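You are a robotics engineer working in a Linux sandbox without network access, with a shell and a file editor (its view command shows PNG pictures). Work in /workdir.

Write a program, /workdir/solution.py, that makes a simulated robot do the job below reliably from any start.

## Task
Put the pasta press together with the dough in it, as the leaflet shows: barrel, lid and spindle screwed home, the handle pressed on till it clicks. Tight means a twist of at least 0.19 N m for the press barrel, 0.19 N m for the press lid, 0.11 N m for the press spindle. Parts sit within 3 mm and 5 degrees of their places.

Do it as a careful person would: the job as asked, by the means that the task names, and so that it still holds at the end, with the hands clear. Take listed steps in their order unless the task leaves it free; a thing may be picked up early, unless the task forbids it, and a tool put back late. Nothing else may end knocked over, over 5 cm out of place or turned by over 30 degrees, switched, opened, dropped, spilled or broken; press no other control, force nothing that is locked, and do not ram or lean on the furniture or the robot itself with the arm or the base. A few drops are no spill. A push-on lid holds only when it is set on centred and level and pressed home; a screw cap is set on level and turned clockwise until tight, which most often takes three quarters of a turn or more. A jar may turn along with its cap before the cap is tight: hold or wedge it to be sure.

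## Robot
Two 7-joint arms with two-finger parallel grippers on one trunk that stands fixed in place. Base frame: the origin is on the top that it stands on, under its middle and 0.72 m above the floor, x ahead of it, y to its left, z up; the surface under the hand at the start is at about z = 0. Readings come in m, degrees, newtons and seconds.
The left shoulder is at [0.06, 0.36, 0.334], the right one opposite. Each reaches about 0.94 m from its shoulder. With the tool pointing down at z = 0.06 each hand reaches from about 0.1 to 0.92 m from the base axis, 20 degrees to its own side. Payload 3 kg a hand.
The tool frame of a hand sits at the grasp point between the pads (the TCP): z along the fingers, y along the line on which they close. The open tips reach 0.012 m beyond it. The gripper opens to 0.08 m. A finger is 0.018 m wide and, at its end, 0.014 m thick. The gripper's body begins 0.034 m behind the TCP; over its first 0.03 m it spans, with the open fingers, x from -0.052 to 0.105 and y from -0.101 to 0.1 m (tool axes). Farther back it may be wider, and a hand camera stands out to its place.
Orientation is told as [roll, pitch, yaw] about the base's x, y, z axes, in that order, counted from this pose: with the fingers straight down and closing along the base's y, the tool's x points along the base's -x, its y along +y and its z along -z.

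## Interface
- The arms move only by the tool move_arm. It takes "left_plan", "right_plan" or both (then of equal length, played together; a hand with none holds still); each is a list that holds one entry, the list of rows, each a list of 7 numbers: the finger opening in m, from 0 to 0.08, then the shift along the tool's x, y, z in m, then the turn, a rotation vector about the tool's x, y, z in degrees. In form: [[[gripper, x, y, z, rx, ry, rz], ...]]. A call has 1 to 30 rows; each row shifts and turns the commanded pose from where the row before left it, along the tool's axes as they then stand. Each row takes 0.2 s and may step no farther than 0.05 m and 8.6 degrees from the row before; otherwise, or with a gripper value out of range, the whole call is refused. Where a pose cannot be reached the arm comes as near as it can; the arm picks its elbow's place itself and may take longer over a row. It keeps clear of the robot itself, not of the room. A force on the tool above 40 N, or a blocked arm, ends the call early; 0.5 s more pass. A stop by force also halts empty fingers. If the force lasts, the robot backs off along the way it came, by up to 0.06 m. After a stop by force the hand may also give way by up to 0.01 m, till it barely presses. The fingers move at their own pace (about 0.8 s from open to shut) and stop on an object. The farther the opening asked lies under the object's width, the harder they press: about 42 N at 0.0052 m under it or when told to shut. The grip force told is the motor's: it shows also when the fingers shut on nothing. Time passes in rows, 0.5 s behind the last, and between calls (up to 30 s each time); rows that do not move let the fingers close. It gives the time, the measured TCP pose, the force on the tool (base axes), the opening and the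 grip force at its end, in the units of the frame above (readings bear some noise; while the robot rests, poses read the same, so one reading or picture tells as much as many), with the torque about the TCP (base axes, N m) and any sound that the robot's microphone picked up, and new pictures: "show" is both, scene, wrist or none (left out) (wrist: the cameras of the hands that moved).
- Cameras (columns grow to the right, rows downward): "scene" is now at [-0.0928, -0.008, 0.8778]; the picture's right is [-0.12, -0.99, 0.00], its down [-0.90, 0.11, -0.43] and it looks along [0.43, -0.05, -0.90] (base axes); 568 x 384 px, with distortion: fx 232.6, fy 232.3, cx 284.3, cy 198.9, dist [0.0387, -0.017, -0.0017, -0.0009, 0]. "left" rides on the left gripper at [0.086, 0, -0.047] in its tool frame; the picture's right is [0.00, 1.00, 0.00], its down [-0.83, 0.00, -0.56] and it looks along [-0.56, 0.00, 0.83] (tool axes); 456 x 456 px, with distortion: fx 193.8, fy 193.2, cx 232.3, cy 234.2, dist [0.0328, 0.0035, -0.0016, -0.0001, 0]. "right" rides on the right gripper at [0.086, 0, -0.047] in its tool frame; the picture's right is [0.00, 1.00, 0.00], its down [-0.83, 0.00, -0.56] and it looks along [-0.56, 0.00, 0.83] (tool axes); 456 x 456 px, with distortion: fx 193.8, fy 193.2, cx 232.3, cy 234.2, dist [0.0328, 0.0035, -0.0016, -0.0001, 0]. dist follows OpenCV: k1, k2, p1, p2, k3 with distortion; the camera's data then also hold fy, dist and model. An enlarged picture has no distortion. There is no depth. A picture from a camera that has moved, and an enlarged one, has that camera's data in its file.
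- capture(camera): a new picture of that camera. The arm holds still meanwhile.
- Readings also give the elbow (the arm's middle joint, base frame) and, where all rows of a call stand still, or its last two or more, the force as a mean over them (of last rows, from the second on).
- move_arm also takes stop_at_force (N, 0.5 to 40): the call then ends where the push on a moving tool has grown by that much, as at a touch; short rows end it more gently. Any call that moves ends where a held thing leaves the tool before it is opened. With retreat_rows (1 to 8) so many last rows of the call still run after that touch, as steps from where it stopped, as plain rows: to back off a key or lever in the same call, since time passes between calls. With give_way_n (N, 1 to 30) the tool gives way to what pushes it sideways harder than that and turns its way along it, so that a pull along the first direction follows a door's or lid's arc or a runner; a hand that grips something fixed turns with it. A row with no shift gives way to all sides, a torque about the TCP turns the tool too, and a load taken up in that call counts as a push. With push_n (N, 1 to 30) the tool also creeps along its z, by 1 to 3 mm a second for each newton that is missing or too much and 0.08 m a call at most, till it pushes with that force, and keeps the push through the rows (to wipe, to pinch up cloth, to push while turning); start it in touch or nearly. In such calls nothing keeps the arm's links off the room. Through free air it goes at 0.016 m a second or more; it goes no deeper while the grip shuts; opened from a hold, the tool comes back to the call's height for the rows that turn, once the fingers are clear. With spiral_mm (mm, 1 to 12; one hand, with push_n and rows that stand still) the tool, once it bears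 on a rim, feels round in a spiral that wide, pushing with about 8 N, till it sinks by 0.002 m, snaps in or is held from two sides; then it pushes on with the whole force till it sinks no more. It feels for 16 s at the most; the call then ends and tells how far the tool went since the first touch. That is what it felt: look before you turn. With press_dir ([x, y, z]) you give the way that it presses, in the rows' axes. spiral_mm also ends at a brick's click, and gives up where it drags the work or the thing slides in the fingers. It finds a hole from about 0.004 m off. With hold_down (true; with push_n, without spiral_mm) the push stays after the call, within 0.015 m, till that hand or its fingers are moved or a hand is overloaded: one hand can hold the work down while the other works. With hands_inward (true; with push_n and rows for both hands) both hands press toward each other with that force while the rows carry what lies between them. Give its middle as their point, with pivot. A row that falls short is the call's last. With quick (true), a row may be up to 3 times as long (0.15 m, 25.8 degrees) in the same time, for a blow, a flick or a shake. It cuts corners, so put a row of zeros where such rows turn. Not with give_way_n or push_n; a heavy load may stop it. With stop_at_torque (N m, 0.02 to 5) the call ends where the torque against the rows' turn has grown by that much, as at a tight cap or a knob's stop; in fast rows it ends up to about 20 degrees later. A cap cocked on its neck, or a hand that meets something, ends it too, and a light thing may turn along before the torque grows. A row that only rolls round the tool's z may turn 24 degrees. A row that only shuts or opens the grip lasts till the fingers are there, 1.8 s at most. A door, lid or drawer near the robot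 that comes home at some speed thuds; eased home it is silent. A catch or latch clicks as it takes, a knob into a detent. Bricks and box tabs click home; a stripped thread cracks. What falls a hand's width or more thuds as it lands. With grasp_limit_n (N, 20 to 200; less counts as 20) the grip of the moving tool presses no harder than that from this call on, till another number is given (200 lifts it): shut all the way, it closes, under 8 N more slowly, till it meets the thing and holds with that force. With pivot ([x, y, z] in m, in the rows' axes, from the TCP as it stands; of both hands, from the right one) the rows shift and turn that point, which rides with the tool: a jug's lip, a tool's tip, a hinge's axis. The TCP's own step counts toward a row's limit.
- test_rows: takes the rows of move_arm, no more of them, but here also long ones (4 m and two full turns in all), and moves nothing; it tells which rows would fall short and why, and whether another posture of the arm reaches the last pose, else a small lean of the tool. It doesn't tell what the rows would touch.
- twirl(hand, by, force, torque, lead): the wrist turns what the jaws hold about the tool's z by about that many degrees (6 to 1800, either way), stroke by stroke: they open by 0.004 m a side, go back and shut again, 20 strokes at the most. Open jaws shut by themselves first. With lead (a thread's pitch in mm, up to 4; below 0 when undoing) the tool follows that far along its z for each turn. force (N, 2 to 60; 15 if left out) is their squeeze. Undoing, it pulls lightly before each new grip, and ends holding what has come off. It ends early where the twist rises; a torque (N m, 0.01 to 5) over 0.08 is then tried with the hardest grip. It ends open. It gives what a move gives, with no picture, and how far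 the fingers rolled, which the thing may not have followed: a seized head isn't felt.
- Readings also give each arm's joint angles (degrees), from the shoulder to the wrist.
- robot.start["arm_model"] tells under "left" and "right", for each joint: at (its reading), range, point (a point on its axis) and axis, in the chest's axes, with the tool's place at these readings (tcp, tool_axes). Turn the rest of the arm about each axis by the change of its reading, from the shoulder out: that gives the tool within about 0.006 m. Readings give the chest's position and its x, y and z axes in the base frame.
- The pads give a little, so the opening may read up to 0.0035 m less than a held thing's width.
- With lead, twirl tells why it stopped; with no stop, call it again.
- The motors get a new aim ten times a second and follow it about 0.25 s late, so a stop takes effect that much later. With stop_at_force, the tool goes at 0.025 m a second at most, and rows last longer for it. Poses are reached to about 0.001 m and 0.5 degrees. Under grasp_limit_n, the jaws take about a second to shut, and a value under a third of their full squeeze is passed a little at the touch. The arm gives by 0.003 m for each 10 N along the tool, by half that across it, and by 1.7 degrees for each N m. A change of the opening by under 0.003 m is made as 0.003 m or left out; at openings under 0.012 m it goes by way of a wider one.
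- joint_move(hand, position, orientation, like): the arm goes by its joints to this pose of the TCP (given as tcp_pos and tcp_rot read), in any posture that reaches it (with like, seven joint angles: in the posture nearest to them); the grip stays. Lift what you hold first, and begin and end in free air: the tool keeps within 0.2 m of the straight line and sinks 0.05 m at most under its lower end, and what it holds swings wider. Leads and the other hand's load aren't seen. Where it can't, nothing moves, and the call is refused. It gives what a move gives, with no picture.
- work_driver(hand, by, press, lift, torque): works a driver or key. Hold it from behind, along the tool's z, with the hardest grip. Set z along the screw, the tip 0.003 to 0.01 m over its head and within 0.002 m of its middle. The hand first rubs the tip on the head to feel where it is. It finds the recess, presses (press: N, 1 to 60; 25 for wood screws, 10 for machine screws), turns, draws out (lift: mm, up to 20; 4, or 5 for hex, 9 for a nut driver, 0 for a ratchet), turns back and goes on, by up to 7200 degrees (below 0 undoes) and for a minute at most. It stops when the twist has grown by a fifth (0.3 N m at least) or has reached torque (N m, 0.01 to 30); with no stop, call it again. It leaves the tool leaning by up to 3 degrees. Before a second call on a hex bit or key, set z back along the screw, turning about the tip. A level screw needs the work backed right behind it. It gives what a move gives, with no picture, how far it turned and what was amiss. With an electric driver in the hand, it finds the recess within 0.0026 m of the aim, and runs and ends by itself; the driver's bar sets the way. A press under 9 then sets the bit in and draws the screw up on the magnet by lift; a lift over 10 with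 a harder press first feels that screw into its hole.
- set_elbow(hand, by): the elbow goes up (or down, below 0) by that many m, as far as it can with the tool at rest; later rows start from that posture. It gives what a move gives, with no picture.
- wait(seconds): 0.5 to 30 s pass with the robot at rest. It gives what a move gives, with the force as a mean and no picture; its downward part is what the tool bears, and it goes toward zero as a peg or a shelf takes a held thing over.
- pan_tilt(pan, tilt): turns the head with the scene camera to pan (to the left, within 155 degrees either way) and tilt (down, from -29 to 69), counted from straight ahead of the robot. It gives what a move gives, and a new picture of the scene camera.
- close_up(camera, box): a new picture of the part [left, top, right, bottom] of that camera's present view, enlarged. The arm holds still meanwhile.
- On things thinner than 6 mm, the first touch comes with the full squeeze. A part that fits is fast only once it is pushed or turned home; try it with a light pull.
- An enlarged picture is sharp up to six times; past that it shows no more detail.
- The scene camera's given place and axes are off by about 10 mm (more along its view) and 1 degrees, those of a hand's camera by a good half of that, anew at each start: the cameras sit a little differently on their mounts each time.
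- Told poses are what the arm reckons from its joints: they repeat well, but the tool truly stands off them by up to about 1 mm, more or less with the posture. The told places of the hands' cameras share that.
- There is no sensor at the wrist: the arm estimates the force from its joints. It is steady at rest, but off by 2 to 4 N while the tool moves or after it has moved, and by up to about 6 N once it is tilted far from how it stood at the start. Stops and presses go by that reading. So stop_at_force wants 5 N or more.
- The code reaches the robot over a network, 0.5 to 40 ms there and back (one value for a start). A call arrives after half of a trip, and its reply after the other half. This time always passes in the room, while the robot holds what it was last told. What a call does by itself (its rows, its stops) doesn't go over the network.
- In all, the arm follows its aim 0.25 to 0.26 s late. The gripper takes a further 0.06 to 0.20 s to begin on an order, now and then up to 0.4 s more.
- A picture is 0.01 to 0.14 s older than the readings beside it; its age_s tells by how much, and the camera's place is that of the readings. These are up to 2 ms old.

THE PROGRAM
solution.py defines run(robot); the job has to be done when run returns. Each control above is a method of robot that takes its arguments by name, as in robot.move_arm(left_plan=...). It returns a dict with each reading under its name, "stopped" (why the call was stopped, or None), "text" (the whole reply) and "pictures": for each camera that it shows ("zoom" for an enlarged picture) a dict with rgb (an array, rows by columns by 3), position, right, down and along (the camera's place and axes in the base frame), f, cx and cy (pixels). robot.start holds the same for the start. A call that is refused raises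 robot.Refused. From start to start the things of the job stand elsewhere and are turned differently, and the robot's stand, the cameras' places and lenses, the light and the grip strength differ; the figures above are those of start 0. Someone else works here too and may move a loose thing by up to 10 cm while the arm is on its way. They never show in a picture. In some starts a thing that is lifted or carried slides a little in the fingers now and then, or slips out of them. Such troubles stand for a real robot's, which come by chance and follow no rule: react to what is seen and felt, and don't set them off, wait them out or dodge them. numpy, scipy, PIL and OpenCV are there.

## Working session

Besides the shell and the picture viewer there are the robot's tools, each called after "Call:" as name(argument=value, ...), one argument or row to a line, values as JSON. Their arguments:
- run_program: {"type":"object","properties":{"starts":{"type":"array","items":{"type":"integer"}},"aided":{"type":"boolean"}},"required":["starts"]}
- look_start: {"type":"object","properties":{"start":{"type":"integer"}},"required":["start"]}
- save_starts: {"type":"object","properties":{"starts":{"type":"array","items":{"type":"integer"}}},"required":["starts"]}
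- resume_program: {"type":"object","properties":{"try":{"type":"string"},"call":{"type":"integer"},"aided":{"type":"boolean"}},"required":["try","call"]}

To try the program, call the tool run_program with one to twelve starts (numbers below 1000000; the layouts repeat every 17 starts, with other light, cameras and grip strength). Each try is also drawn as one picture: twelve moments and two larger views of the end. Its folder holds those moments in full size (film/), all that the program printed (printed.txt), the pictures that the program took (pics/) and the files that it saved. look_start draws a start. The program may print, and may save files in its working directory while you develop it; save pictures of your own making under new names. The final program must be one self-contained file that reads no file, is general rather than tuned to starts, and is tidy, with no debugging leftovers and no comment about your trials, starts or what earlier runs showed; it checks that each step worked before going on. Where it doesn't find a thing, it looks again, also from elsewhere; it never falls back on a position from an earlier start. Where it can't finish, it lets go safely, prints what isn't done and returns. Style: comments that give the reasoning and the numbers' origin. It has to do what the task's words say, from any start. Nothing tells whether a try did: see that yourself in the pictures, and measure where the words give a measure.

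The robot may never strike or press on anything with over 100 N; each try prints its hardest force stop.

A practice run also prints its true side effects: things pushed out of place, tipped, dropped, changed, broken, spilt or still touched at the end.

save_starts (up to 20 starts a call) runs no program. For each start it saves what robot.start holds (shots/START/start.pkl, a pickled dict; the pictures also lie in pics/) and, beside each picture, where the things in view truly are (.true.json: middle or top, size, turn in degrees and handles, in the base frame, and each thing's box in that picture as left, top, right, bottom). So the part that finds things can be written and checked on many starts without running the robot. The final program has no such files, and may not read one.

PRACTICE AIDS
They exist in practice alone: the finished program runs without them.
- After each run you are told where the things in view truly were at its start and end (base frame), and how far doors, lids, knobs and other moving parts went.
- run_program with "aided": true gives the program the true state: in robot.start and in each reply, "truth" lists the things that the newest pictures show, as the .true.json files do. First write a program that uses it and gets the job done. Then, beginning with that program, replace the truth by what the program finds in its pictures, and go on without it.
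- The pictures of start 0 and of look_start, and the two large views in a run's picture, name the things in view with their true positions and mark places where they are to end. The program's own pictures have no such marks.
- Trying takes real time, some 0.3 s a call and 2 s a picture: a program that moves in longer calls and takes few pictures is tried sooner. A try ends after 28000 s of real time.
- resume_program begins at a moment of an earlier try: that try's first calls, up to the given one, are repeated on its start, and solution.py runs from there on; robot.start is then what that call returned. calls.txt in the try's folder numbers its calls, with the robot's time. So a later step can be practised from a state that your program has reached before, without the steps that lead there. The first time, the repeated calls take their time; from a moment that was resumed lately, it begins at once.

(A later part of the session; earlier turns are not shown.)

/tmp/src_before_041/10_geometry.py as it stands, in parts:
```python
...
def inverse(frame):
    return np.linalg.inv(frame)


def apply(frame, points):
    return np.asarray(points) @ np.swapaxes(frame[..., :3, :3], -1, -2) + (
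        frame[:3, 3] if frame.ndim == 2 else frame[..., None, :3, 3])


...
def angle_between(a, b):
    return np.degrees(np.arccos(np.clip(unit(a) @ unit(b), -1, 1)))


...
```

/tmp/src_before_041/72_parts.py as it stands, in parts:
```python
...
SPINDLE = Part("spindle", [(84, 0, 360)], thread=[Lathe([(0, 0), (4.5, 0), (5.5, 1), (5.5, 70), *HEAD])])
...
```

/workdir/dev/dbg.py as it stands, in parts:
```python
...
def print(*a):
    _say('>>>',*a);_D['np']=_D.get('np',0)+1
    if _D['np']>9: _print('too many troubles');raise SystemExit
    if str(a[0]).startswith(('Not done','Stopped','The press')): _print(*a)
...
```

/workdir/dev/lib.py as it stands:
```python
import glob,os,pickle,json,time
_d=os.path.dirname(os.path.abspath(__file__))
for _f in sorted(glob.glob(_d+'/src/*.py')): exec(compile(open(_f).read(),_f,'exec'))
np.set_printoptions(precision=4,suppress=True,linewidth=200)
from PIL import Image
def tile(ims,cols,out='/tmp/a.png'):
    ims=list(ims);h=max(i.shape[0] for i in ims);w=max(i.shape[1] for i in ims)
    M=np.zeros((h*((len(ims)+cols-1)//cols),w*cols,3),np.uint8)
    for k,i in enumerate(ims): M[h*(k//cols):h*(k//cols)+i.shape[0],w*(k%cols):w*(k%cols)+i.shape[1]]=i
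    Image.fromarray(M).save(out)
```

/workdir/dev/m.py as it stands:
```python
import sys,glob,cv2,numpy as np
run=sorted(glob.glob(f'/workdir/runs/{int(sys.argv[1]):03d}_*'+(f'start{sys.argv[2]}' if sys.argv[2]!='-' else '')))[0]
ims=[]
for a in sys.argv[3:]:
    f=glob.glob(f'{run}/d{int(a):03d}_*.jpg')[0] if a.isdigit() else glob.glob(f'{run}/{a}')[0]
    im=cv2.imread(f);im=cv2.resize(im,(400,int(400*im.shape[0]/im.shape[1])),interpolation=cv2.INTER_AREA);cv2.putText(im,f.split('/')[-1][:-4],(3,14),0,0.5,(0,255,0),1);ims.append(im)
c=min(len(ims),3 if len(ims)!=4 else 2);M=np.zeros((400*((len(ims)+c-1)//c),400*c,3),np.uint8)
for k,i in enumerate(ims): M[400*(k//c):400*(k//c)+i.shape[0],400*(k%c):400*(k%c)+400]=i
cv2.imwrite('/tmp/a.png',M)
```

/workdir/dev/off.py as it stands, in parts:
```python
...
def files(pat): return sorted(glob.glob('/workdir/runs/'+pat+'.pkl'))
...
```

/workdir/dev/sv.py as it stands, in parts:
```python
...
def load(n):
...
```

```bash
cd /workdir/dev; W=210 ./seg 41 1701 530 622 60; echo; W=210 ./seg 41 1709 835 1030 70
```

```text
[532] SCREWED lid 2.988888888888889
[532] FIRST spindle merit -5.21 left hold p[ 3.9 0. 76.3] tilt 78.0 w26 q [ 62. 24. 18. 128. -26. 31. 106.] seat None 
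[548] d056_locate_spindle w 0.46 at [ 0.2297 -0.1701 0.0041] tilt 84.1 yaw -176 
[553] d057_locate_spindle w 0.45 at [ 0.2301 -0.1703 0.0044] tilt 83.9 yaw -175 
[558] grip spindle asked 0.0 open 0.0251 N 31.0
[559] d058_hand_spindle w 0.12 at [ 0.2304 -0.1702 0.0446] tilt 84.4 yaw 4 hold p[ 3.8 0. 76.5] tilt 78.5 w26 open 0.0251 grip 31.2
[559] NEXT spindle merit -3.04 left hold p[ 3.8 0. 76.5] tilt 78.5 w26 q [ 27. 29. 50. 131. -107. 66. -41.] seat 0.036 [ 0.3588 -0.1764] 
[567] d059_hand_spindle w 0.40 at [ 0.2806 -0.1559 0.0758] tilt 16.5 yaw 166 hold p[ 3.3 0.1 76.1] tilt 75.2 w26 open 0.0251 grip 31.1
[567] d060_aim_holder w 0.75 at [ 0.3612 -0.1813 -0.0003] tilt 0.0 yaw -1 
[572] d061_hand_spindle w 0.49 at [ 0.368 -0.1837 0.0593] tilt 5.0 yaw 165 hold p[ 3.9 0.1 77.8] tilt 70.4 w26 open 0.0251 grip 31.3
[572] d062_aim_holder w 0.69 at [ 0.3609 -0.181 0.0009] tilt 0.0 yaw 1 
[576] d063_hand_spindle w 0.43 at [ 0.36 -0.1813 0.0418] tilt 0.8 yaw 165 hold p[ 3.8 0. 77.6] tilt 71.3 w26 open 0.0251 grip 30.8
[579] {saf: 6} z 0.1112 F [0.3, -0.9, -2.4] Tz 0.08 w 0.0251 grip 31.6  touch
[580] {saf: 6} z 0.1112 F [0.9, -1.0, 0.6] Tz 0.15 w 0.0251 grip 31.3  touch
[597] {push_n: 8, spiral_mm: 3, press_dir: [-0.9432226579476014, 0.009853973214048628, 0.33201493452277103]} z 0.1093 F [-0.4, 2.6, 3.8] Tz -0.05 w 0.0251 grip 31.2 the left tool went since the first touch: [0.
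[598] {saf: 6} z 0.1092 F [0.0, -2.3, -2.0] Tz 0.15 w 0.0251 grip 31.1  touch
[598] lowered [ 3.1 -0.5 25.8] F [ 0. -2.3 -2. ]
[598] >>> spindle: the spindle does not go in
[601] NEXT spindle merit -3.02 left hold p[ 3.8 0. 77.6] tilt 71.3 w26 q [ 23. 27. 52. 130. -101. 59. -47.] seat 0.036 [ 0.3588 -0.1764] 
[603] d064_hand_spindle w 0.09 at [ 0.2758 -0.1552 0.0864] tilt 22.3 yaw 166 hold p[ 3.8 0. 77.6] tilt 71.3 w26 open 0.0251 grip 30.9
[603] >>> spindle: cannot make out the spindle in the hand
[606] NEXT spindle merit -3.03 left hold p[ 3.8 0. 77.6] tilt 71.3 w26 q [ 23. 27. 52. 130. -101. 59. -47.] seat 0.036 [ 0.3588 -0.1764] 
[608] d065_hand_spindle w 0.08 at [ 0.2753 -0.1551 0.0864] tilt 22.2 yaw 166 hold p[ 3.8 0. 77.6] tilt 71.3 w26 open 0.0251 grip 30.7
[608] >>> spindle: cannot make out the spindle in the hand
[611] NEXT spindle merit -5.95 left hold p[ 3.8 0. 77.6] tilt 71.3 w26 q [ 68. 18. -5. 147. -35. 4. 52.] seat 0.0 [ 0.27 -0.1 ] 
[620] d066_hand_spindle w -0.00 at [ 0.2942 -0.1248 0.0616] tilt 83.9 yaw -44 hold p[ 3.8 0. 77.6] tilt 71.3 w26 open 0.0251 grip 31.0
[620] >>> spindle: cannot make out the spindle in the hand
[622] NEXT spindle merit -5.94 left hold p[ 3.8 0. 77.6] tilt 71.3 w26 q [ 73. 18. -9. 148. -27. 3. 46.] seat 0.0 [ 0.27 -0.1 ] 

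[841] d070_locate_handle w 0.73 at [ 0.4807 -0.1307 -0.0004] tilt 0.4 yaw 85 
[852] {saf: 6} z 0.0348 F [-1.4, 0.4, 1.0] Tz -0.1 w 0.0 grip 27.6  touch
[853] {saf: 6} z 0.0347 F [-1.4, 0.0, 1.5] Tz -0.02 w 0.0 grip 28.1  touch
[870] FIRST handle merit -4.99 left hold p[-55. 0. 14.] tilt 0.0 w17 q [ 24. 21. 2. 137. -1. 22. -68.] seat None 
[880] d071_locate_handle w 0.72 at [0.5077 0.0725 0.0097] tilt 89.4 yaw 110 
[880] FIRST handle merit -4.37 left hold p[-38. 0. 14.] tilt 0.0 w17 q [ 28. 20. 3. 137. -2. 23. -38.] seat None 
[891] d072_locate_handle w 0.73 at [0.5081 0.0727 0.0103] tilt 92.1 yaw 110 
[894] d073_locate_handle w 0.64 at [0.4982 0.0689 0.0006] tilt 6.8 yaw 110 
[900] grip handle asked 0.0 open 0.016 N 39.2
[901] d074_hand_handle w 0.55 at [0.4991 0.0702 0.0415] tilt 0.2 yaw -70 hold p[-36.3 0.1 13. ] tilt -0.6 w17 open 0.016 grip 39.2
[901] NEXT handle merit -3.70 left hold p[-36.3 0.1 13. ] tilt -0.6 w17 q [ 29. 29. 41. 135. -40. 29. -77.] seat 0.0 [ 0.15 -0.12] 
[915] d075_hand_handle w 0.63 at [ 0.15 -0.119 0.0545] tilt 0.3 yaw 180 hold p[-36.5 0.2 13.2] tilt -0.6 w17 open 0.016 grip 38.7
[922] {saf: 6} z 0.0142 F [-1.4, -0.4, 0.9] Tz -0.17 w 0.016 grip 38.9  touch
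[923] {saf: 6} z 0.0132 F [-1.4, 0.7, 1.1] Tz -0.08 w 0.016 grip 39.0  touch
[924] {saf: 6} z 0.0132 F [-1.7, 0.4, 0.8] Tz -0.05 w 0.016 grip 39.4  touch
[924] lowered [ 0.2 -0.2 -0. ] F [-1.7 0.4 0.8]
[927] FIRST handle merit -1.42 left hold p[ 0. 0. 14.] tilt 0.0 w22 q [ 14. 38. 60. 135. -57. 39. -62.] seat None 
[931] d076_locate_handle w 0.74 at [ 0.1503 -0.1107 0.0105] tilt 90.1 yaw 0 
[938] d077_locate_handle w 0.65 at [ 0.1498 -0.1192 0.0005] tilt 5.5 yaw 0 
[945] grip handle asked 0.0 open 0.019 N 39.1
[946] d078_hand_handle w 0.59 at [ 0.1425 -0.119 0.0398] tilt 0.9 yaw -179 hold p[-5.9 0.1 13.3] tilt -0.9 w22 open 0.019 grip 39.2
[946] NEXT handle merit -0.98 left hold p[-5.9 0.1 13.3] tilt -0.9 w22 q [ 56. 8. 2. 105. 1. 67. -86.] seat 0.2878 [ 0.3553 -0.121 ] 
[954] d079_hand_handle w 0.56 at [ 0.376 -0.1489 0.3431] tilt 0.3 yaw -143 hold p[-6.3 0.1 13.3] tilt -1.0 w22 open 0.019 grip 38.8
[954] d080_aim_square w 0.36 at [ 0.355 -0.1214 0.193 ] tilt 0.0 yaw 110 
[960] d081_hand_handle w 0.53 at [ 0.3589 -0.121 0.3123] tilt 1.0 yaw -160 hold p[-6.4 0.2 13.5] tilt -1.0 w22 open 0.019 grip 39.0
[964] d082_hand_handle w 0.52 at [ 0.3553 -0.1212 0.2921] tilt 0.4 yaw -160 hold p[-5.9 0.2 13.3] tilt -1.1 w22 open 0.019 grip 38.8
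[966] {saf: 6} z 0.3011 F [-0.5, 0.1, 0.5] Tz -0.17 w 0.019 grip 39.4  touch
[967] {saf: 6} z 0.3011 F [-0.9, 1.0, 0.6] Tz -0.22 w 0.019 grip 38.7  touch
[984] {push_n: 8, spiral_mm: 3, press_dir: [0.01221700083524717, -0.0017451981114497395, 0.9999238466874082]} z 0.301 F [2.4, 0.0, 5.2] Tz -0.33 w 0.019 grip 38.8 the left tool went since the first touch: [-0.0
[985] {saf: 6} z 0.301 F [0.2, 0.0, 0.3] Tz -0.26 w 0.019 grip 38.8  touch
[986] {saf: 6} z 0.3011 F [0.1, -0.2, -0.8] Tz -0.19 w 0.019 grip 38.8  touch
[986] lowered [-1.1 -3.3 11.7] F [ 0.1 -0.2 -0.8]
[986] >>> handle: the handle does not go in
[988] NEXT handle merit -0.93 left hold p[-5.9 0.2 13.3] tilt -1.1 w22 q [ 47. 7. 10. 106. -0. 66. -71.] seat 0.2878 [ 0.3553 -0.121 ] 
[990] d083_hand_handle w 0.54 at [ 0.3867 -0.1388 0.344 ] tilt 0.4 yaw -128 hold p[-4.4 0.1 12.8] tilt -0.9 w22 open 0.019 grip 38.6
[990] d084_aim_square w 0.37 at [ 0.3555 -0.1218 0.1926] tilt 0.0 yaw 93 
[996] d085_hand_handle w 0.56 at [ 0.3557 -0.1217 0.3109] tilt 0.4 yaw -86 hold p[-4.1 -0. 12.9] tilt -0.7 w22 open 0.019 grip 38.8
[999] d086_hand_handle w 0.55 at [ 0.3551 -0.1233 0.2915] tilt 0.2 yaw -87 hold p[-5.1 -0.1 13. ] tilt -0.8 w22 open 0.019 grip 38.9
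[1002] d087_hand_handle w 0.56 at [ 0.3554 -0.122 0.2909] tilt 0.1 yaw -87 hold p[-4.9 -0. 13. ] tilt -0.8 w22 open 0.019 grip 39.1
[1004] {saf: 6} z 0.301 F [-1.3, 0.1, 0.2] Tz -0.06 w 0.019 grip 38.9  touch
[1005] {saf: 6} z 0.3011 F [-0.8, -0.3, 0.8] Tz -0.04 w 0.019 grip 38.8  touch
[1006] {saf: 6} z 0.301 F [-1.1, -0.1, 1.9] Tz -0.15 w 0.019 grip 38.9  touch
[1023] {push_n: 8, spiral_mm: 3, press_dir: [0.01221700083524717, -0.003490390906723371, 0.999919277772916]} z 0.3007 F [3.2, 0.9, 6.8] Tz -0.22 w 0.019 grip 38.7 the left tool went since the first touch: [-0.0
[1024] {saf: 6} z 0.3007 F [0.7, 0.5, -0.2] Tz -0.29 w 0.019 grip 39.1  touch
[1024] lowered [-1. -2.8 12.2] F [ 0.7 0.5 -0.2]
[1024] >>> handle: the handle does not go in
[1026] NEXT handle merit -0.99 left hold p[-4.9 -0. 13. ] tilt -0.8 w22 q [ 66. 8. -8. 105. 2. 67. -101.] seat 0.2878 [ 0.3553 -0.121 ] 
[1030] d088_hand_handle w 0.61 at [ 0.3745 -0.1503 0.3433] tilt 0.8 yaw -158 hold p[ 1.4 0.2 12.3] tilt -0.2 w22 open 0.019 grip 39.7
[1030] d089_aim_square w 0.35 at [ 0.3548 -0.1213 0.1926] tilt 0.0 yaw 96 
```

```bash
cd /workdir/dev; W=170 ./seg 41 1709 800 842 30; W=170 ./seg 41 1709 1030 1400 300 | grep -E "FIRST|NEXT|grip h|locate|hole"; grep -h "grip handle" ../runs/039*/log.txt ../runs/041*/log.txt | awk '{print $8}' | sort | uniq -c; grep -n "def facing" -B30 -A12 src/74_finding.py; grep -n "HANDLE" -A6 src/72_parts.py; python3 m.py 41 1709 68 69 70 71 72 73 74 76 77 78 79 80
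```

```text
[817] twirl {hand: left, by: 1800, force: 25, lead: 4, torque: 0.29} z 0.2746 F [-1.1, 0.6, -1.0] Tz -0.08 w 0.0392 grip 0.0 fingers rolled: 429.0 | strokes: 5 | stopped:
[820] SCREWED spindle 4.080555555555556
[824] d069_hole_handle w 0.74 at [ 0.4792 -0.1314 -0.0019] tilt 2.5 yaw 84 
[824] hole sign [ 0. -0. 1.] 0.06
[824] hole sign [ 1. -0.1 -0. ] 0.25
[824] FIRST handle merit -9.90 left DRAG q [ 37. 28. 7. 125. -19. 7. -119.] seat None 
[841] d070_locate_handle w 0.73 at [ 0.4807 -0.1307 -0.0004] tilt 0.4 yaw 85 
[1070] NEXT handle merit -4.10 left hold p[ 1.5 0.1 12.3] tilt -0.5 w22 q [ 4. 60. 71. 133. -77. 56. -128.] seat 0.0 [ 0.15 -0.12] 
[1091] FIRST handle merit -1.54 left hold p[ 0. 0. 14.] tilt 0.0 w22 q [ 14. 38. 60. 135. -57. 39. -137.] seat None 
[1094] d095_locate_handle w 0.74 at [ 0.1406 -0.1226 0.0106] tilt 89.9 yaw 105 
[1100] d096_locate_handle w 0.65 at [ 0.1504 -0.1202 0.0012] tilt 0.6 yaw 105 
[1105] grip handle asked 0.0 open 0.019 N 38.9
[1106] NEXT handle merit -1.17 left hold p[ 0.9 0.2 13.2] tilt -0.3 w22 q [ -16. 17. 84. 111. -18. 68. -158.] seat 0.2878 [ 0.3553 -0.121 ] 
[1143] NEXT handle merit -1.11 left hold p[ 1. 0.2 13. ] tilt -0.2 w22 q [ 24. 8. 35. 106. -5. 67. -53.] seat 0.2878 [ 0.3553 -0.121 ] 
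[1183] NEXT handle merit -1.15 left hold p[ 0.8 0. 12.5] tilt -0.4 w22 q [ 8. 7. 56. 110. -6. 67. -152.] seat 0.2878 [ 0.3553 -0.121 ] 
[1222] NEXT handle merit -4.13 left hold p[ 0.8 0.1 12.5] tilt -0.8 w22 q [ 13. 44. 61. 133. -63. 43. -164.] seat 0.0 [ 0.15 -0.12] 
[1242] FIRST handle merit -1.73 left hold p[ 0. 0. 14.] tilt 0.0 w22 q [ 10. 43. 64. 134. -62. 44. -164.] seat None 
[1244] d111_locate_handle w 0.74 at [ 0.1405 -0.1178 0.0106] tilt 90.0 yaw 75 
[1249] d112_locate_handle w 0.67 at [ 0.1489 -0.1196 0.0011] tilt 6.9 yaw 75 
[1256] grip handle asked 0.0 open 0.019 N 39.1
[1258] NEXT handle merit -1.18 left hold p[ 1. 0.2 13.7] tilt -0.4 w22 q [ 76. 8. -18. 105. 3. 67. -101.] seat 0.2878 [ 0.3553 -0.121 ] 
[1299] NEXT handle merit -1.02 left hold p[ 1.1 0.2 13.7] tilt -0.3 w22 q [ 68. 8. -10. 105. 2. 67. -86.] seat 0.2878 [ 0.3553 -0.121 ] 
[1333] NEXT handle merit -1.04 left hold p[ 1.1 0.2 13.5] tilt -0.2 w22 q [ 59. 8. -2. 105. 1. 67. -71.] seat 0.2878 [ 0.3553 -0.121 ] 
      1 0.016
      1 0.0161
      1 0.0163
      1 0.0164
      1 0.0165
      1 0.0167
      3 0.019
      2 0.0215
      4 0.0216
      1 0.0217
      6 0.0218
      4 0.0219
      3 0.022
      2 0.0221
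64-
65-
66-def ribbing(view, at):
67-    """How much of the light's change along the spindle's shank has the thread's pitch of 4 mm."""
68-    along = np.arange(6, 64, 0.5) * MM
69-    toward = unit(apply(inverse(at), view.eye) * [1, 1, 0])
70-    lines = np.array([0.0055 * turn(Z, a) @ toward for a in range(-45, 46, 15)])[:, None] + along[:, None] * Z
71-    light = view.colours(view.project(apply(at, lines.reshape(-1, 3))))[:, 1].reshape(len(lines), -1)
72-    light -= ndimage.uniform_filter1d(light, 24)
73-    waves = np.exp(2j * np.pi * along[:, None] / (np.linspace(3.8, 4.2, 9) * MM))
74-    return float((np.abs(light @ waves) ** 2).sum(0).max() * 2 / len(along) / ((light ** 2).sum() + 9 * light.size))
75-
76-
77-def by_ridges(view, at, freedom, others):
78-    """The plain rod's fit can end a ridge short or long, which puts it 4 % off in distance. So the
79-    ridged shape is tried nearer and farther, with its head in the same place in the picture."""
80-    ray = apply(at, 0.076 * Z) - view.eye
81-    starts = pose(np.vstack([np.zeros(2), grid(np.linspace(-0.06, 0.06, 25), np.linspace(-MM, MM, 5))]) @ [ray, at[:3, 2]]) @ at
82-    apart = []
83-    for start in starts[np.argsort(-outline_scores(view, RIDGED, starts, 0.4 * MM, others, 300))]:
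84-        if len(apart) < 3 and all(np.linalg.norm((start - other)[:3, 3]) > 2 * MM for other in apart):
85-            apart.append(start)
86-    return max((refine([view], RIDGED, start, freedom, 0.8 * MM, others) for start in apart), key=lambda fit: fit[1])
87-
88-
89-def rolls(at):
90-    """The handle in the same place, with each of its four faces down in turn."""
91-    return at @ pose(HANDLE.shape.middle, turn(X, np.arange(0, 360, 90))) @ pose(-HANDLE.shape.middle)
92-
93-
94:def facing(at, way):
95-    """The handle in the same place, rolled so that its hole faces that way."""
96-    return max(rolls(at), key=lambda roll: -roll[:3, 2] @ way)
97-
98-
99-def hole_sign(view, at):
100-    """How plainly the face that would bear the handle's hole shows one."""
101-    if unit(view.eye - at[:3, 3]) @ -at[:3, 2] < 0.4:
102-        return 0.0
103-    aside = np.arange(-2, 2.1, 0.5) * MM
104-    return float(outline_scores(view, HOLE, at @ pose(grid(aside, aside, [0])), 0.4 * MM).max())
105-
106-
55:HANDLE = Part("handle", [(0, roll, 180) for roll in (0, 90, 180, 270)],
56-              steel=[Block((-12.9, -10.9, 0), (12.9, 10.9, 18.8), 0.3)],
57-              wood=[Lathe([(0, 12.9), (5.9, 12.9), (8.7, 30), (8.7, 67), (6.9, 68.8), (0, 68.8)],
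58-                          pose(0.0095 * Z, turn(Y, end))) for end in (-90, 90)])
59-HOLE = Shape(Wire([[turn(Z, a) @ (4.8, y, 0) for y in (-4, 4)] for a in range(0, 360, 90)]))
60-
61-
```

View /tmp/a.png

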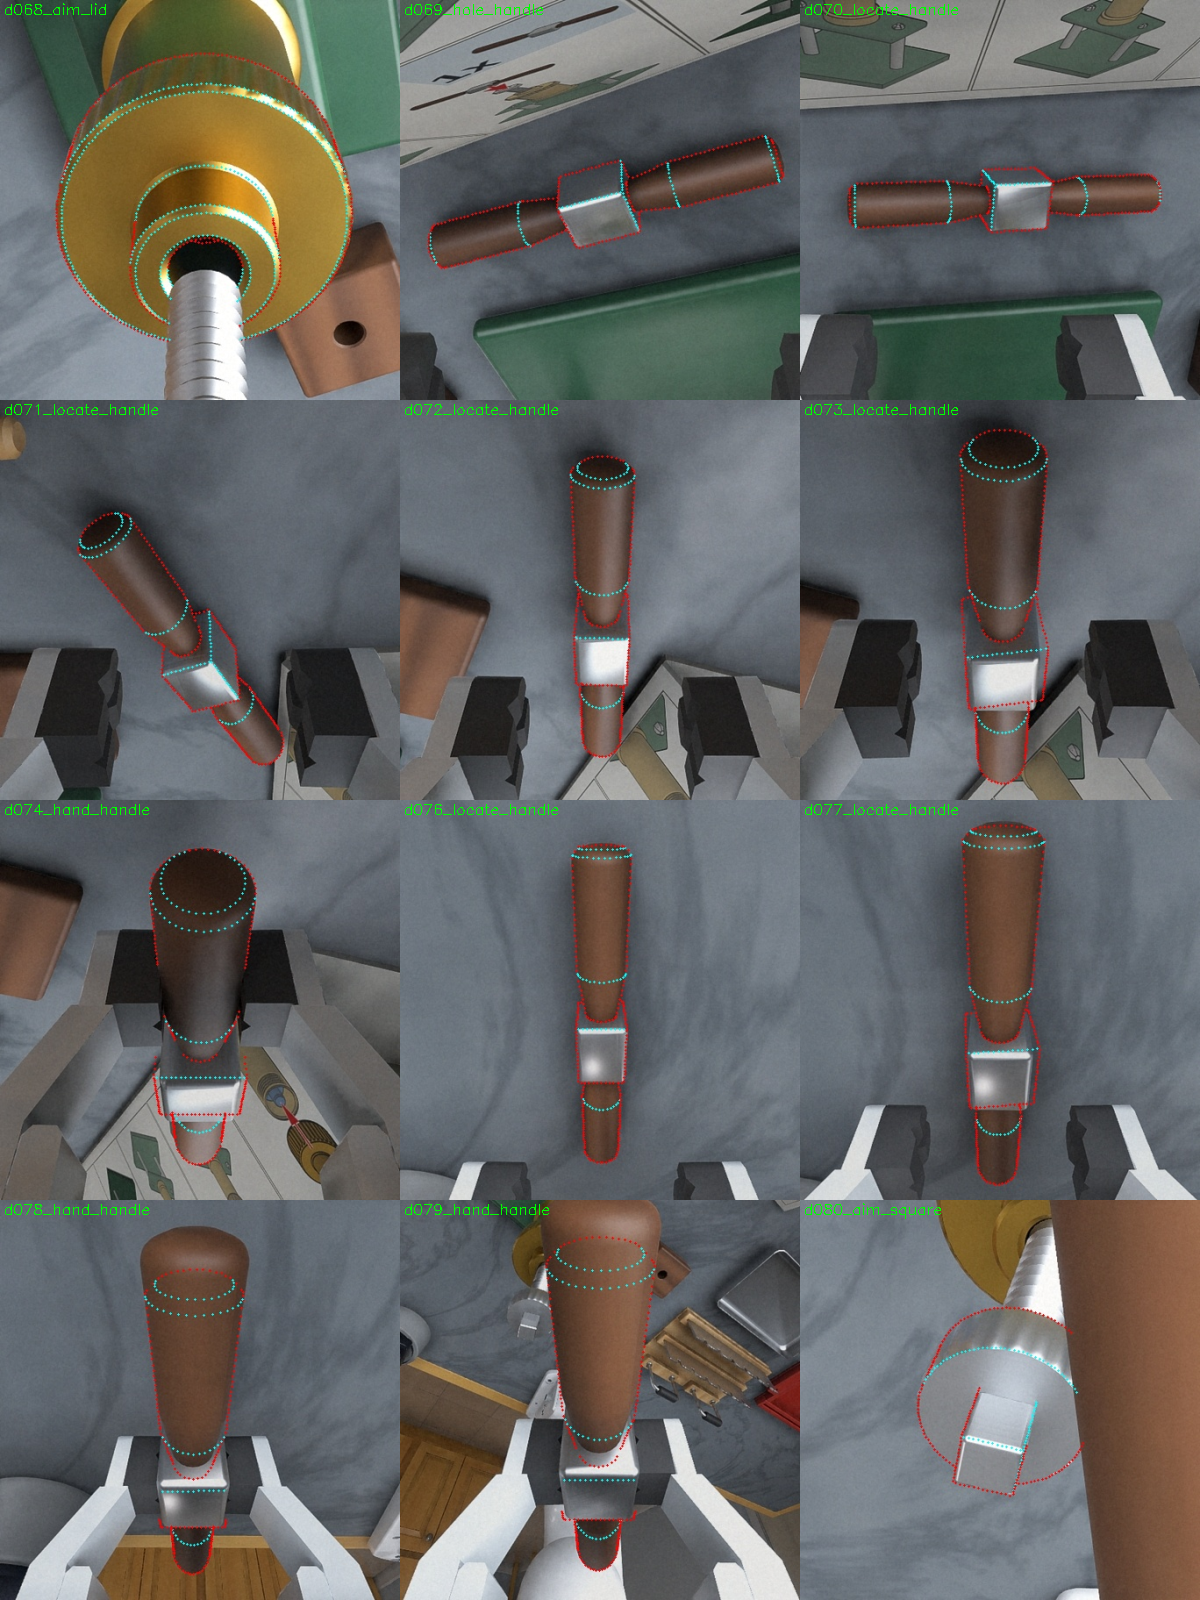

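```bash
cd /workdir/dev; python3 m.py 41 1701 56 57 58 59 61 63 64 65 66; sed -n 1,64p src/74_finding.py; sed -n 106,170p src/74_finding.py
```

```text
# ------------------------------------------------------------ finding a part

CELL = 3 * MM  # of the view from above in which parts are looked for
LOOSE = freedom_of([(X, 8 * MM), (Y, 8 * MM), (Z, 6 * MM)], [(X, 4), (Y, 4), (Z, 10)])
ON_TABLE = freedom_of([(X, 4 * MM), (Y, 4 * MM), (Z, 0.4 * MM)], [(X, 0.5), (Y, 0.5), (Z, 5)])


def likeness(view, part, at, others=()):
    """How far a part at this pose fills its outline with its own colours, less how far they
    spill over it."""
    corners = view.project(apply(at, grid(*part.shape.bounds.T)))
    low, high = np.clip([corners.min(0) - 8, corners.max(0) + 8], 0, view.size - 1)
    step = max(np.sqrt(np.prod(high - low) / 2500), 1)
    pixels = grid(*[np.arange(a, b + step, step) for a, b in zip(low, high)])
    pixels = pixels.reshape(-1, len(np.arange(low[1], high[1] + step, step)), 2)
    rays = view.rays(pixels.reshape(-1, 2))
    distance = np.linalg.norm(apply(at, part.shape.middle) - view.eye)
    behind = apply(inverse(at), view.eye + (distance + part.shape.reach) * rays)
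    free = in_sight(view, view.eye + distance * rays, others).reshape(pixels.shape[:2])
    colour, *minor = sorted(part.coats, key=lambda c: c == "steel")
    covers = {c: shape.hides(behind, apply(inverse(at), view.eye)).reshape(free.shape) for c, shape in part.coats.items()}
    body = np.any(list(covers.values()), 0)
    halo = ndimage.binary_dilation(body, iterations=4) & ~ndimage.binary_dilation(body, iterations=2) & free
    if (body & free).sum() < 0.25 * body.sum() + 5 or not halo.any():
        return 0.0
    painted = np.max([covers[c] * sampled(view.paint(c), pixels) for c in covers], 0)
    fills = [painted[cover & free].mean() for cover in covers.values() if (cover & free).any()]
    return float(min(fills) - 0.7 * sampled(view.paint(colour), pixels[halo]).mean())


def guesses(view, part, rest, yaws, centre, radius, floor):
    """Likely poses of a part in one way of resting: each colour's picture is laid onto the level
    of the solids that bear it, and compared with their plan view. Gives lists of like poses."""
    half = int(part.shape.reach / CELL) + 5
    cells = np.arange(-int(radius / CELL) - half, int(radius / CELL) + half + 1) * CELL
    ground = grid(centre[0] + cells, centre[1] + cells, [floor])
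    scores = np.zeros((len(yaws), len(cells), len(cells)), np.float32)
    for colour, shape in part.coats.items():
        cloud = apply(rest, shape.cloud(CELL))
        level = ground + np.percentile(cloud[:, 2], 70) * Z
        above = np.where(in_sight(view, level), sampled(view.paint(colour), view.project(level)), 0.1)
        above = above.reshape(scores.shape[1:]).astype(np.float32)
        for score, yaw in zip(scores, yaws):
            plan = np.zeros((2 * half + 1,) * 2, np.uint8)
            plan[tuple((cloud @ turn(Z, yaw).T / CELL + half + 0.5).astype(int).T[:2])] = 1
            plan = cv2.morphologyEx(plan, cv2.MORPH_CLOSE, np.ones((2, 2)), anchor=(0, 0))
            halo = cv2.dilate(plan, np.ones((9, 9))) - cv2.dilate(plan, np.ones((5, 5)))
            fill, spill = (cv2.filter2D(above, -1, k / k.sum()) for k in (plan, halo))
            # The root makes a little spill count, as at the ends of a rim that only looks like a rod.
            score += (fill - (colour != "steel") * 0.6 * np.sqrt(np.maximum(spill, 0))) / len(part.coats)
    best = np.pad(scores.max(0)[half:-half, half:-half], half)
    peaks = np.flatnonzero((best == ndimage.maximum_filter(best, 15)) & (best > 0.2))
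    found = []
    for peak in peaks[np.argsort(-best.flat[peaks])][:6]:
        row, column = np.unravel_index(peak, best.shape)
        window = scores[:, max(row - 5, 0):row + 6, max(column - 5, 0):column + 6]
        poses = []
        for i in np.flatnonzero(window.max((1, 2)) > best.flat[peak] - 0.1):
            a, b = np.unravel_index(window[i].argmax(), window.shape[1:])
            spot = ground[(max(row - 5, 0) + a) * len(cells) + max(column - 5, 0) + b]
            poses.append(pose(spot, turn(Z, yaws[i])) @ rest)
        found.append((best.flat[peak], poses))
    return found


def worth(view, part, at, share, others):
    """How well a pose accounts for a picture; about 0.5 and more for the true one. Edges count by
    their length, less the fifth that chance bears out, so that a way of resting does not win
    by having few of them to show."""
    middle = apply(at, part.shape.middle)
    usual = pose(middle, part.rests[0][0][:3, :3]) @ pose(-part.shape.middle)
    length, usual = ((0.4 + 0.6 * part.shape.edges(apply(inverse(p), view.eye), 2 * MM)[2]).sum() for p in (at, usual))
    value = ((share - 0.2) * min(length / usual, 1.2) + likeness(view, part, at, others)) / 2
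    if part is SPINDLE and view.pixel_size(middle) < 1.2 * MM and at[2, 2] < 0.7:
        value += 0.5 * min(ribbing(view, at), 0.4) - 0.1
    lowest = apply(at, part.cloud)[:, 2].min()
    return value - 15 * max(-lowest - 3 * MM, 0)  # nothing sinks into the table


def matched(views, part, poses, radius, others=(), freedom=LOOSE, keep=2):
    """The best fit that starts from one of the poses, as (worth, pose). Each is tried up to
    radius aside, along the first two rows of freedom."""
    view = views[-1]
    slack = max(radius / 7, view.pixel_size(apply(poses[0], part.shape.middle)))
    aside = np.arange(-int(radius / slack), int(radius / slack) + 1) * slack
    aside = pose(np.vstack([np.zeros(2), grid(aside, aside)]) @ unit(freedom[:2, :3]))
    tried = [(outline_scores(view, part.shape, aside @ at, slack, others), at) for at in poses]
    tried.sort(key=lambda t: -t[0].max())
    fits = [refine(views, part.shape, aside[s.argmax()] @ at, freedom, 3 * slack, others) for s, at in tried[:keep]]
    value, at = max(((worth(view, part, at, share, others), at) for at, share in fits), key=lambda f: f[0])
    if part is SPINDLE and value > 0.12 and view.pixel_size(at[:3, 3]) < 0.35 * MM:
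        at, share = by_ridges(view, at, freedom, others)
        value = max(value, share - 0.1)
    return value, at


def search(views, part, centre, radius, others=(), floor=0.0):
    """Every likely place of a part round a spot, as (worth, pose), the best first."""
    likely = [g for rest, yaws in part.rests for g in guesses(views[-1], part, rest, yaws, centre, radius, floor)]
    likely = [poses for score, poses in likely if score > max(s for s, _ in likely) - 0.3]
    return sorted((matched(views, part, poses, 0.01, others) for poses in likely), key=lambda f: -f[0])


def grounded(views, part, fit, others=()):
    """One picture tells a thing's distance poorly. Where it all but rests on the table, it is
    fitted again as doing so, unless the picture speaks against that."""
    value, at = fit
    middle, eye = apply(at, part.shape.middle), views[-1].eye
    rest = max((rest for rest, _ in part.rests), key=lambda rest: rest[2, :3] @ at[2, :3] if part is HANDLE
               else -abs(np.arccos(rest[2, 2]) - np.arccos(np.clip(at[2, 2], -1, 1))))
    # The part's own direction that points up at rest; a round part may have rolled.
    up = rest[2, :3] if part is HANDLE else np.r_[np.hypot(*rest[2, :2]) * unit(at[2, :2]), rest[2, 2]]
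    height = apply(rest, part.shape.middle)[2]
    # How the handle has rolled shows only on its small block, so that is not trusted.
    slant = abs(90 - angle_between(at[:3, 0], Z)) if part is HANDLE else angle_between(up, at[2, :3])
    if slant > 6 or abs(middle[2] - height) > 0.03 * np.linalg.norm(eye - middle):
        return fit
    spot = middle + (eye - middle) * (height - middle[2]) / (eye - middle)[2]
    level = pose(spot, aligning(at[:3, :3] @ up, Z) @ at[:3, :3]) @ pose(-part.shape.middle)
    again = matched(views, part, [level], 2 * MM, others, ON_TABLE)
    return again if again[0] > value - 0.06 else fit
```

View /tmp/a.png

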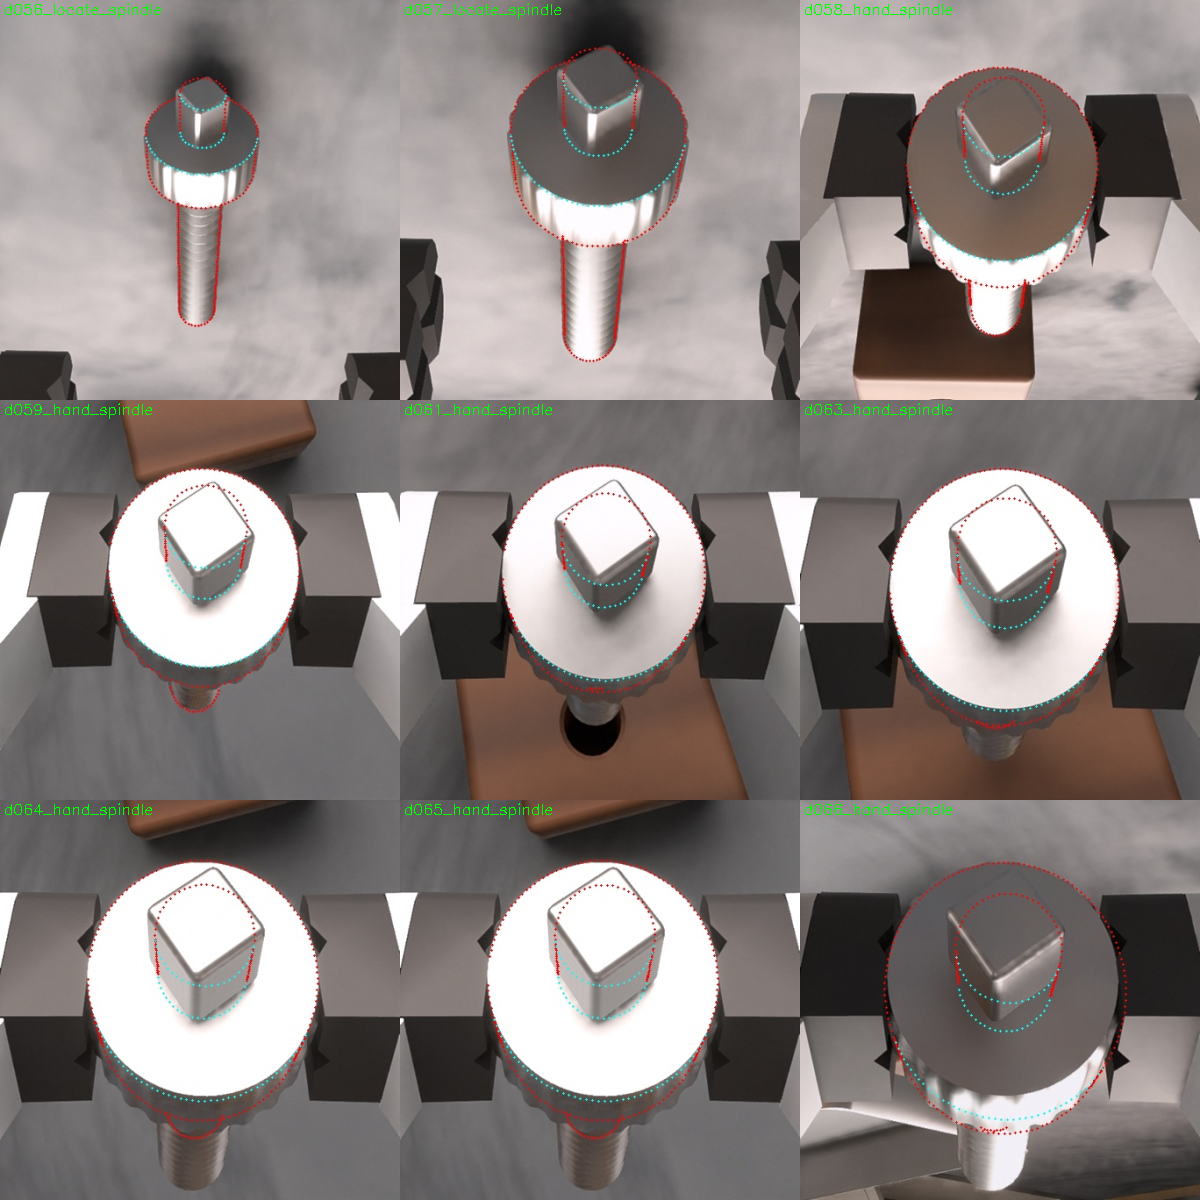

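```bash
cd /workdir/dev; cat off.py; cat src/55_fitting.py; grep -n "def paint" -B3 -A22 src/40_camera.py; grep -n "SPINDLE\|RIDGED" -A3 src/72_parts.py
```

```text
from lib import *
import sys
PARTS={p.name:p for p in (STAND,HOLDER,BOARD,*OWNER,*SEATS)}
def files(pat): return sorted(glob.glob('/workdir/runs/'+pat+'.pkl'))
def ld(f):
    d=pickle.load(open(f,'rb'));v=View(dict(rgb=d['rgb'],f=d['f'][0],fy=d['f'][1],cx=d['centre'][0],cy=d['centre'][1]),d['camera'],[(hand_shape(d['opening']),d['tool'])],d['cast'])
    d['view']=v;d['P']=PARTS[d['part']];d['others']=[(PARTS[n].shape,a) for n,a in d['others']];d['tag']='/'.join(f.split('/')[-2:])[:-4]
    t=d['truth'].get({'brass ring':'stand','die in its ring':'stand','square':'spindle'}.get(d['part'],d['part']));d['T']=t
    return d
def over(v,shape,at,others=(),n=400):
    im=v.rgb.copy();p,px,nn,wt=edges_in(v,shape,at,5*v.pixel_size(apply(at,shape.middle)),others)
    for u,k in zip(px,wt): cv2.circle(im,(int(round(u[0])),int(round(u[1]))),1,(255,0,0) if k==1 else (0,255,255),-1)
    return cv2.resize(im,(n,n),interpolation=cv2.INTER_AREA)
# ------------------------------------------------- fitting shapes to pictures

def edge_strength(view, pixels, normals, offsets, blur):
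    """How much of an edge there is (0 to 1) at offsets along each point's normal."""
    along = normals[:, ::-1] * [1, -1]
    spots = pixels[:, None] + offsets[:, None] * normals[:, None]
    half = max(blur, 1.0) * normals[:, None]
    step = np.mean([view.colours(spots + aside + half, blur) - view.colours(spots + aside - half, blur)
                    for aside in np.array([-1.5, 0, 1.5])[:, None, None, None] * blur * along[:, None]], 0)
    return 1.5 * np.linalg.norm(step, axis=-1) / np.sqrt(3) / edge_step(view.colours(spots, blur))


def in_sight(view, points, others=()):
    """Which points are hidden neither by the camera's own hand nor by the other things?"""
    seen = view.shows(view.project(points))
    for shape, at in [*others, *view.own]:
        back = inverse(at)
        seen[seen] = ~shape.hides(apply(back, points[seen]), apply(back, view.eye))
    return seen


def edges_in(view, shape, at, step, others=()):
    """A shape's edge points that a picture shows: in the base frame, as pixels with their
    normals, and with their weights (an outline is surer to show than a crease)."""
    points, directions, outline = shape.edges(apply(inverse(at), view.eye), step)
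    points, directions = apply(at, points), directions @ at[:3, :3].T
    pixels = view.project(points)
    along = view.project(points + 0.1 * MM * directions) - pixels
    seen = in_sight(view, points, others)
    seen &= np.linalg.norm(along, axis=1) * view.pixel_size(apply(at, shape.middle)) > 0.02 * MM
    return points[seen], pixels[seen], unit(along[seen])[:, ::-1] * [1, -1], np.where(outline[seen], 1.0, 0.4)


def edge_peaks(view, pixels, normals, reach, blur):
    """The edges within reach (pixels) along each normal: their offsets and worth, (n, m) each."""
    spacing = max(blur, 1.0) / 2
    offsets = np.arange(-int(reach / spacing) - 1, int(reach / spacing) + 2) * spacing
    strength = edge_strength(view, pixels, normals, offsets, blur)
    before, middle, after = strength[:, :-2], strength[:, 1:-1], strength[:, 2:]
    peak = (middle > before) & (middle >= after)
    exact = (before - after) / np.minimum(before - 2 * middle + after, -1e-6) / 2
    return offsets[1:-1] + spacing * np.clip(exact, -0.5, 0.5), saturated(middle) * peak


def pulled(offsets, worth, expected, spread):
    """Where the edges near the expected offsets draw each point, and how firmly (0 to 1)."""
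    share = worth * np.exp(-0.5 * ((offsets - expected[:, None]) / spread) ** 2)
    total = share.sum(1)
    return (share * offsets).sum(1) / np.maximum(total, 1e-9), total / (total + 0.25)


def outline_scores(view, shape, poses, slack, others=(), count=120):
    """How well a picture's edges agree with a shape at each of many like poses (about 0 for
    none, up to 1), forgiving errors of slack m. The first pose settles which edges show."""
    size = view.pixel_size(apply(poses[0], shape.middle))
    points, _, normals, weights = edges_in(view, shape, poses[0], max(shape.reach / 14, 2 * size), others)
    if len(points) < 8:
        return np.zeros(len(poses))
    some = np.linspace(0, len(points) - 1, min(count, len(points))).astype(int)
    pixels = view.project(apply(poses, apply(inverse(poses[0]), points[some])))
    x, y = normals[some].T
    agreement = sampled(view.edge_field(slack / size), pixels) * np.c_[x * x - y * y, 2 * x * y]
    return (agreement.sum(-1) * view.shows(pixels)) @ weights[some] / weights[some].sum()


def twisted(at, middle, six):
    """The pose moved by a shift and a small turn about a point, both in base axes."""
    return pose(middle) @ nudge(six) @ pose(-middle) @ at


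def refine(views, shape, at, freedom, reach, others=()):
    """Draw a shape's edges onto the pictures' from up to reach m off. Each row of freedom is a
    motion (shift, turn about the shape's middle) of the size that is to be expected.
    Gives the pose and the share of its edges that the pictures then bear out."""
    moved = np.zeros(len(freedom))
    middle = apply(at, shape.middle)
    sizes = [view.pixel_size(middle) for view in views]
    least = 2.5 * min(sizes)
    for span in np.geomspace(max(reach, least), least, max(int(np.log2(max(reach / least, 1)) + 2.5), 2)):
        found = []
        for view, size in zip(views, sizes):
            points, pixels, normals, weights = edges_in(view, shape, at, max(shape.reach / 30, 2 * size), others)
            if len(points) >= 6:
                far = max(span / size, 2.5)
                slopes = np.array([((view.project(points + 0.01 * (f[:3] + np.cross(f[3:], points - middle)))
                                     - pixels) * normals).sum(1) / 0.01 for f in freedom]).T
                found.append((*edge_peaks(view, pixels, normals, far, max(0.7, far / 6)), slopes, weights, far, size))
        if not found:
            return at, 0.0
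        # Neighbouring points err alike: all of them together count as 40 measurements.
        each = 40 / sum(len(f[0]) for f in found)
        step = np.zeros(len(freedom))
        for narrowing in np.geomspace(2, 5, 6):
            matrix, pull = np.eye(len(freedom)), -moved
            for offsets, worth, slopes, weights, far, _ in found:
                spread = max(far / narrowing, 0.7)
                target, firm = pulled(offsets, worth, slopes @ step, spread)
                weighted = slopes.T * weights * firm * each / spread ** 2
                matrix, pull = matrix + weighted @ slopes, pull + weighted @ target
            step = np.linalg.solve(matrix, pull)
        at, moved = twisted(at, middle, step @ freedom), moved + step
        middle = apply(at, shape.middle)
    borne = [(worth * (np.abs(offsets - (slopes @ step)[:, None]) < max(1.2, 0.25 * MM / size))).max(1) @ weights
             for offsets, worth, slopes, weights, _, size in found]
    return at, float(sum(borne) / sum(f[3].sum() for f in found))


def freedom_of(shifts=(), turns=()):
    """Rows for refine from (direction, m) and (axis, degrees) pairs."""
    return np.array([[*(d * np.asarray(v)), 0, 0, 0] for v, d in shifts]
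                    + [[0, 0, 0, *(np.radians(d) * np.asarray(v))] for v, d in turns])


74-        """Logarithms of red to green and of green to blue: they do not change with the light's strength."""
75-        return -np.diff(np.log(self.smoothed(blur) + 3), axis=-1)
76-
77:    def paint(self, colour):
78-        """How much each pixel looks like a colour of COLOURS, from 0 to 1."""
79-        if colour not in self.kept:
80-            a, b = np.moveaxis(self.chroma(0.7) - np.float32(self.cast), -1, 0)
81-            hue, spread, least, most = COLOURS[colour]
82-            off = np.abs((np.degrees(np.arctan2(b, a)) - hue + 180) % 360 - 180)
83-            depth = np.hypot(a, b)
84-            like = ramp(spread - off, 6) * ramp(depth - least, 0.1) * ramp(most - depth, 0.1)
85-            if colour == "thread":  # grey as the table is, but it glints where the table is plain
86-                light = np.log(self.smoothed(0.7)[..., 1] + 10)
87-                blur = np.clip(0.003 / self.pixel_size(self.eye * [1, 1, 0]), 1.3, 12)
88-                swing = cv2.GaussianBlur(np.abs(light - cv2.GaussianBlur(light, (0, 0), blur)), (0, 0), blur / 2)
89-                like = like * ramp(swing - 0.05, 0.06)
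90-            if colour in ("brass", "bronze"):  # where metal mirrors the lamp, its colour is burnt out
91-                like = np.maximum(like, 0.6 * ramp(self.smoothed(0.7)[..., 0] - 235, 20))
92-            self.kept[colour] = like.astype(np.float32)
93-        return self.kept[colour]
94-
95-
96-def edge_step(colours):
97-    """A step of so many grey levels counts as half an edge; the top's marbling stays under it."""
98-    return 4.5 + 0.07 * colours.mean(-1)
99-
51:SPINDLE = Part("spindle", [(84, 0, 360)], thread=[Lathe([(0, 0), (4.5, 0), (5.5, 1), (5.5, 70), *HEAD])])
52:RIDGED = Shape(Lathe([(0, 0), *((6 if z % 4 else 4.75, z) for z in range(0, 71, 2)), *HEAD]))
53-SQUARE = Part("square", [(0, 0, 90)],
54-              steel=[Lathe([(0, 70), *HEAD[:2], (0, 81.9)]), Block((-4.5, -4.5, 81), (4.5, 4.5, 93.8), 0.15)])
55-HANDLE = Part("handle", [(0, roll, 180) for roll in (0, 90, 180, 270)],
```

```bash
cd /workdir/dev; cat > q.py <<'E'
from off import *
import collections
S=collections.defaultdict(list)
for f in files('03[3-9]*/d*_hand_spindle'):
    d=pickle.load(open(f,'rb'));t=d['truth'].get('spindle')
    if not t: continue
    g=inverse(d['at'])@d['tool'];tilt=angle_between(g[:3,2],-Z)*np.sign(g[2,0])
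    e=np.linalg.norm(apply(d['at'],SPINDLE.shape.middle)-t['centre'])*1000
    S[(int(round(tilt/13)*13),int(round(g[2,3]*100)))].append((round(e,1),f.split('/')[-2][1:3]+f.split('/')[-2][9:]+f.split('/')[-1][:4]))
for k in sorted(S): v=sorted(S[k]);print(k,len(v),'median',v[len(v)//2][0],'worst',v[-3:])
E
timeout 500 ./py q.py
```

```text
(-91, 1) 2 median 1.4 worst [(np.float64(1.0), '3915d063'), (np.float64(1.4), '3915d062')]
(-91, 3) 3 median 2.6 worst [(np.float64(1.9), '3910d053'), (np.float64(2.6), '3613d109'), (np.float64(3.6), '3611d089')]
(-91, 4) 5 median 1.5 worst [(np.float64(1.5), '3611d088'), (np.float64(1.8), '3910d052'), (np.float64(1.9), '3916d062')]
(-91, 8) 2 median 1.0 worst [(np.float64(0.3), '367d070'), (np.float64(1.0), '394d051')]
(-78, 8) 24 median 0.9 worst [(np.float64(1.4), '3613d083'), (np.float64(1.5), '3611d066'), (np.float64(1.5), '368d079')]
(-65, 4) 2 median 2.3 worst [(np.float64(0.6), '393d063'), (np.float64(2.3), '393d062')]
(-65, 6) 5 median 0.7 worst [(np.float64(0.7), '363d076'), (np.float64(0.7), '363d077'), (np.float64(1.0), '363d078')]
(-65, 8) 16 median 1.0 worst [(np.float64(1.4), '3611d083'), (np.float64(1.4), '3611d085'), (np.float64(1.5), '3914d061')]
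(-52, 8) 57 median 1.2 worst [(np.float64(4.3), '336d109'), (np.float64(4.5), '336d081'), (np.float64(4.6), '336d085')]
(-39, 8) 13 median 0.8 worst [(np.float64(1.1), '368d086'), (np.float64(1.3), '3610d093'), (np.float64(1.4), '3610d091')]
(0, 8) 93 median 0.9 worst [(np.float64(1.7), '3611d093'), (np.float64(1.8), '3611d095'), (np.float64(1.8), '3914d066')]
(65, 8) 4 median 2.3 worst [(np.float64(2.0), '3915d067'), (np.float64(2.3), '3915d073'), (np.float64(2.7), '3915d072')]
(78, 7) 2 median 1.9 worst [(np.float64(1.3), '3913d077'), (np.float64(1.9), '3613d075')]
(78, 8) 43 median 1.5 worst [(np.float64(3.5), '3915d068'), (np.float64(3.8), '3915d069'), (np.float64(5.4), '3613d071')]
(91, 5) 6 median 0.8 worst [(np.float64(0.8), '3613d064'), (np.float64(0.9), '3613d066'), (np.float64(1.2), '3613d067')]
(91, 6) 2 median 1.4 worst [(np.float64(0.9), '3613d060'), (np.float64(1.4), '3613d061')]
(91, 8) 6 median 1.0 worst [(np.float64(1.0), '3610d087'), (np.float64(1.3), '367d071'), (np.float64(1.5), '3613d077')]
```

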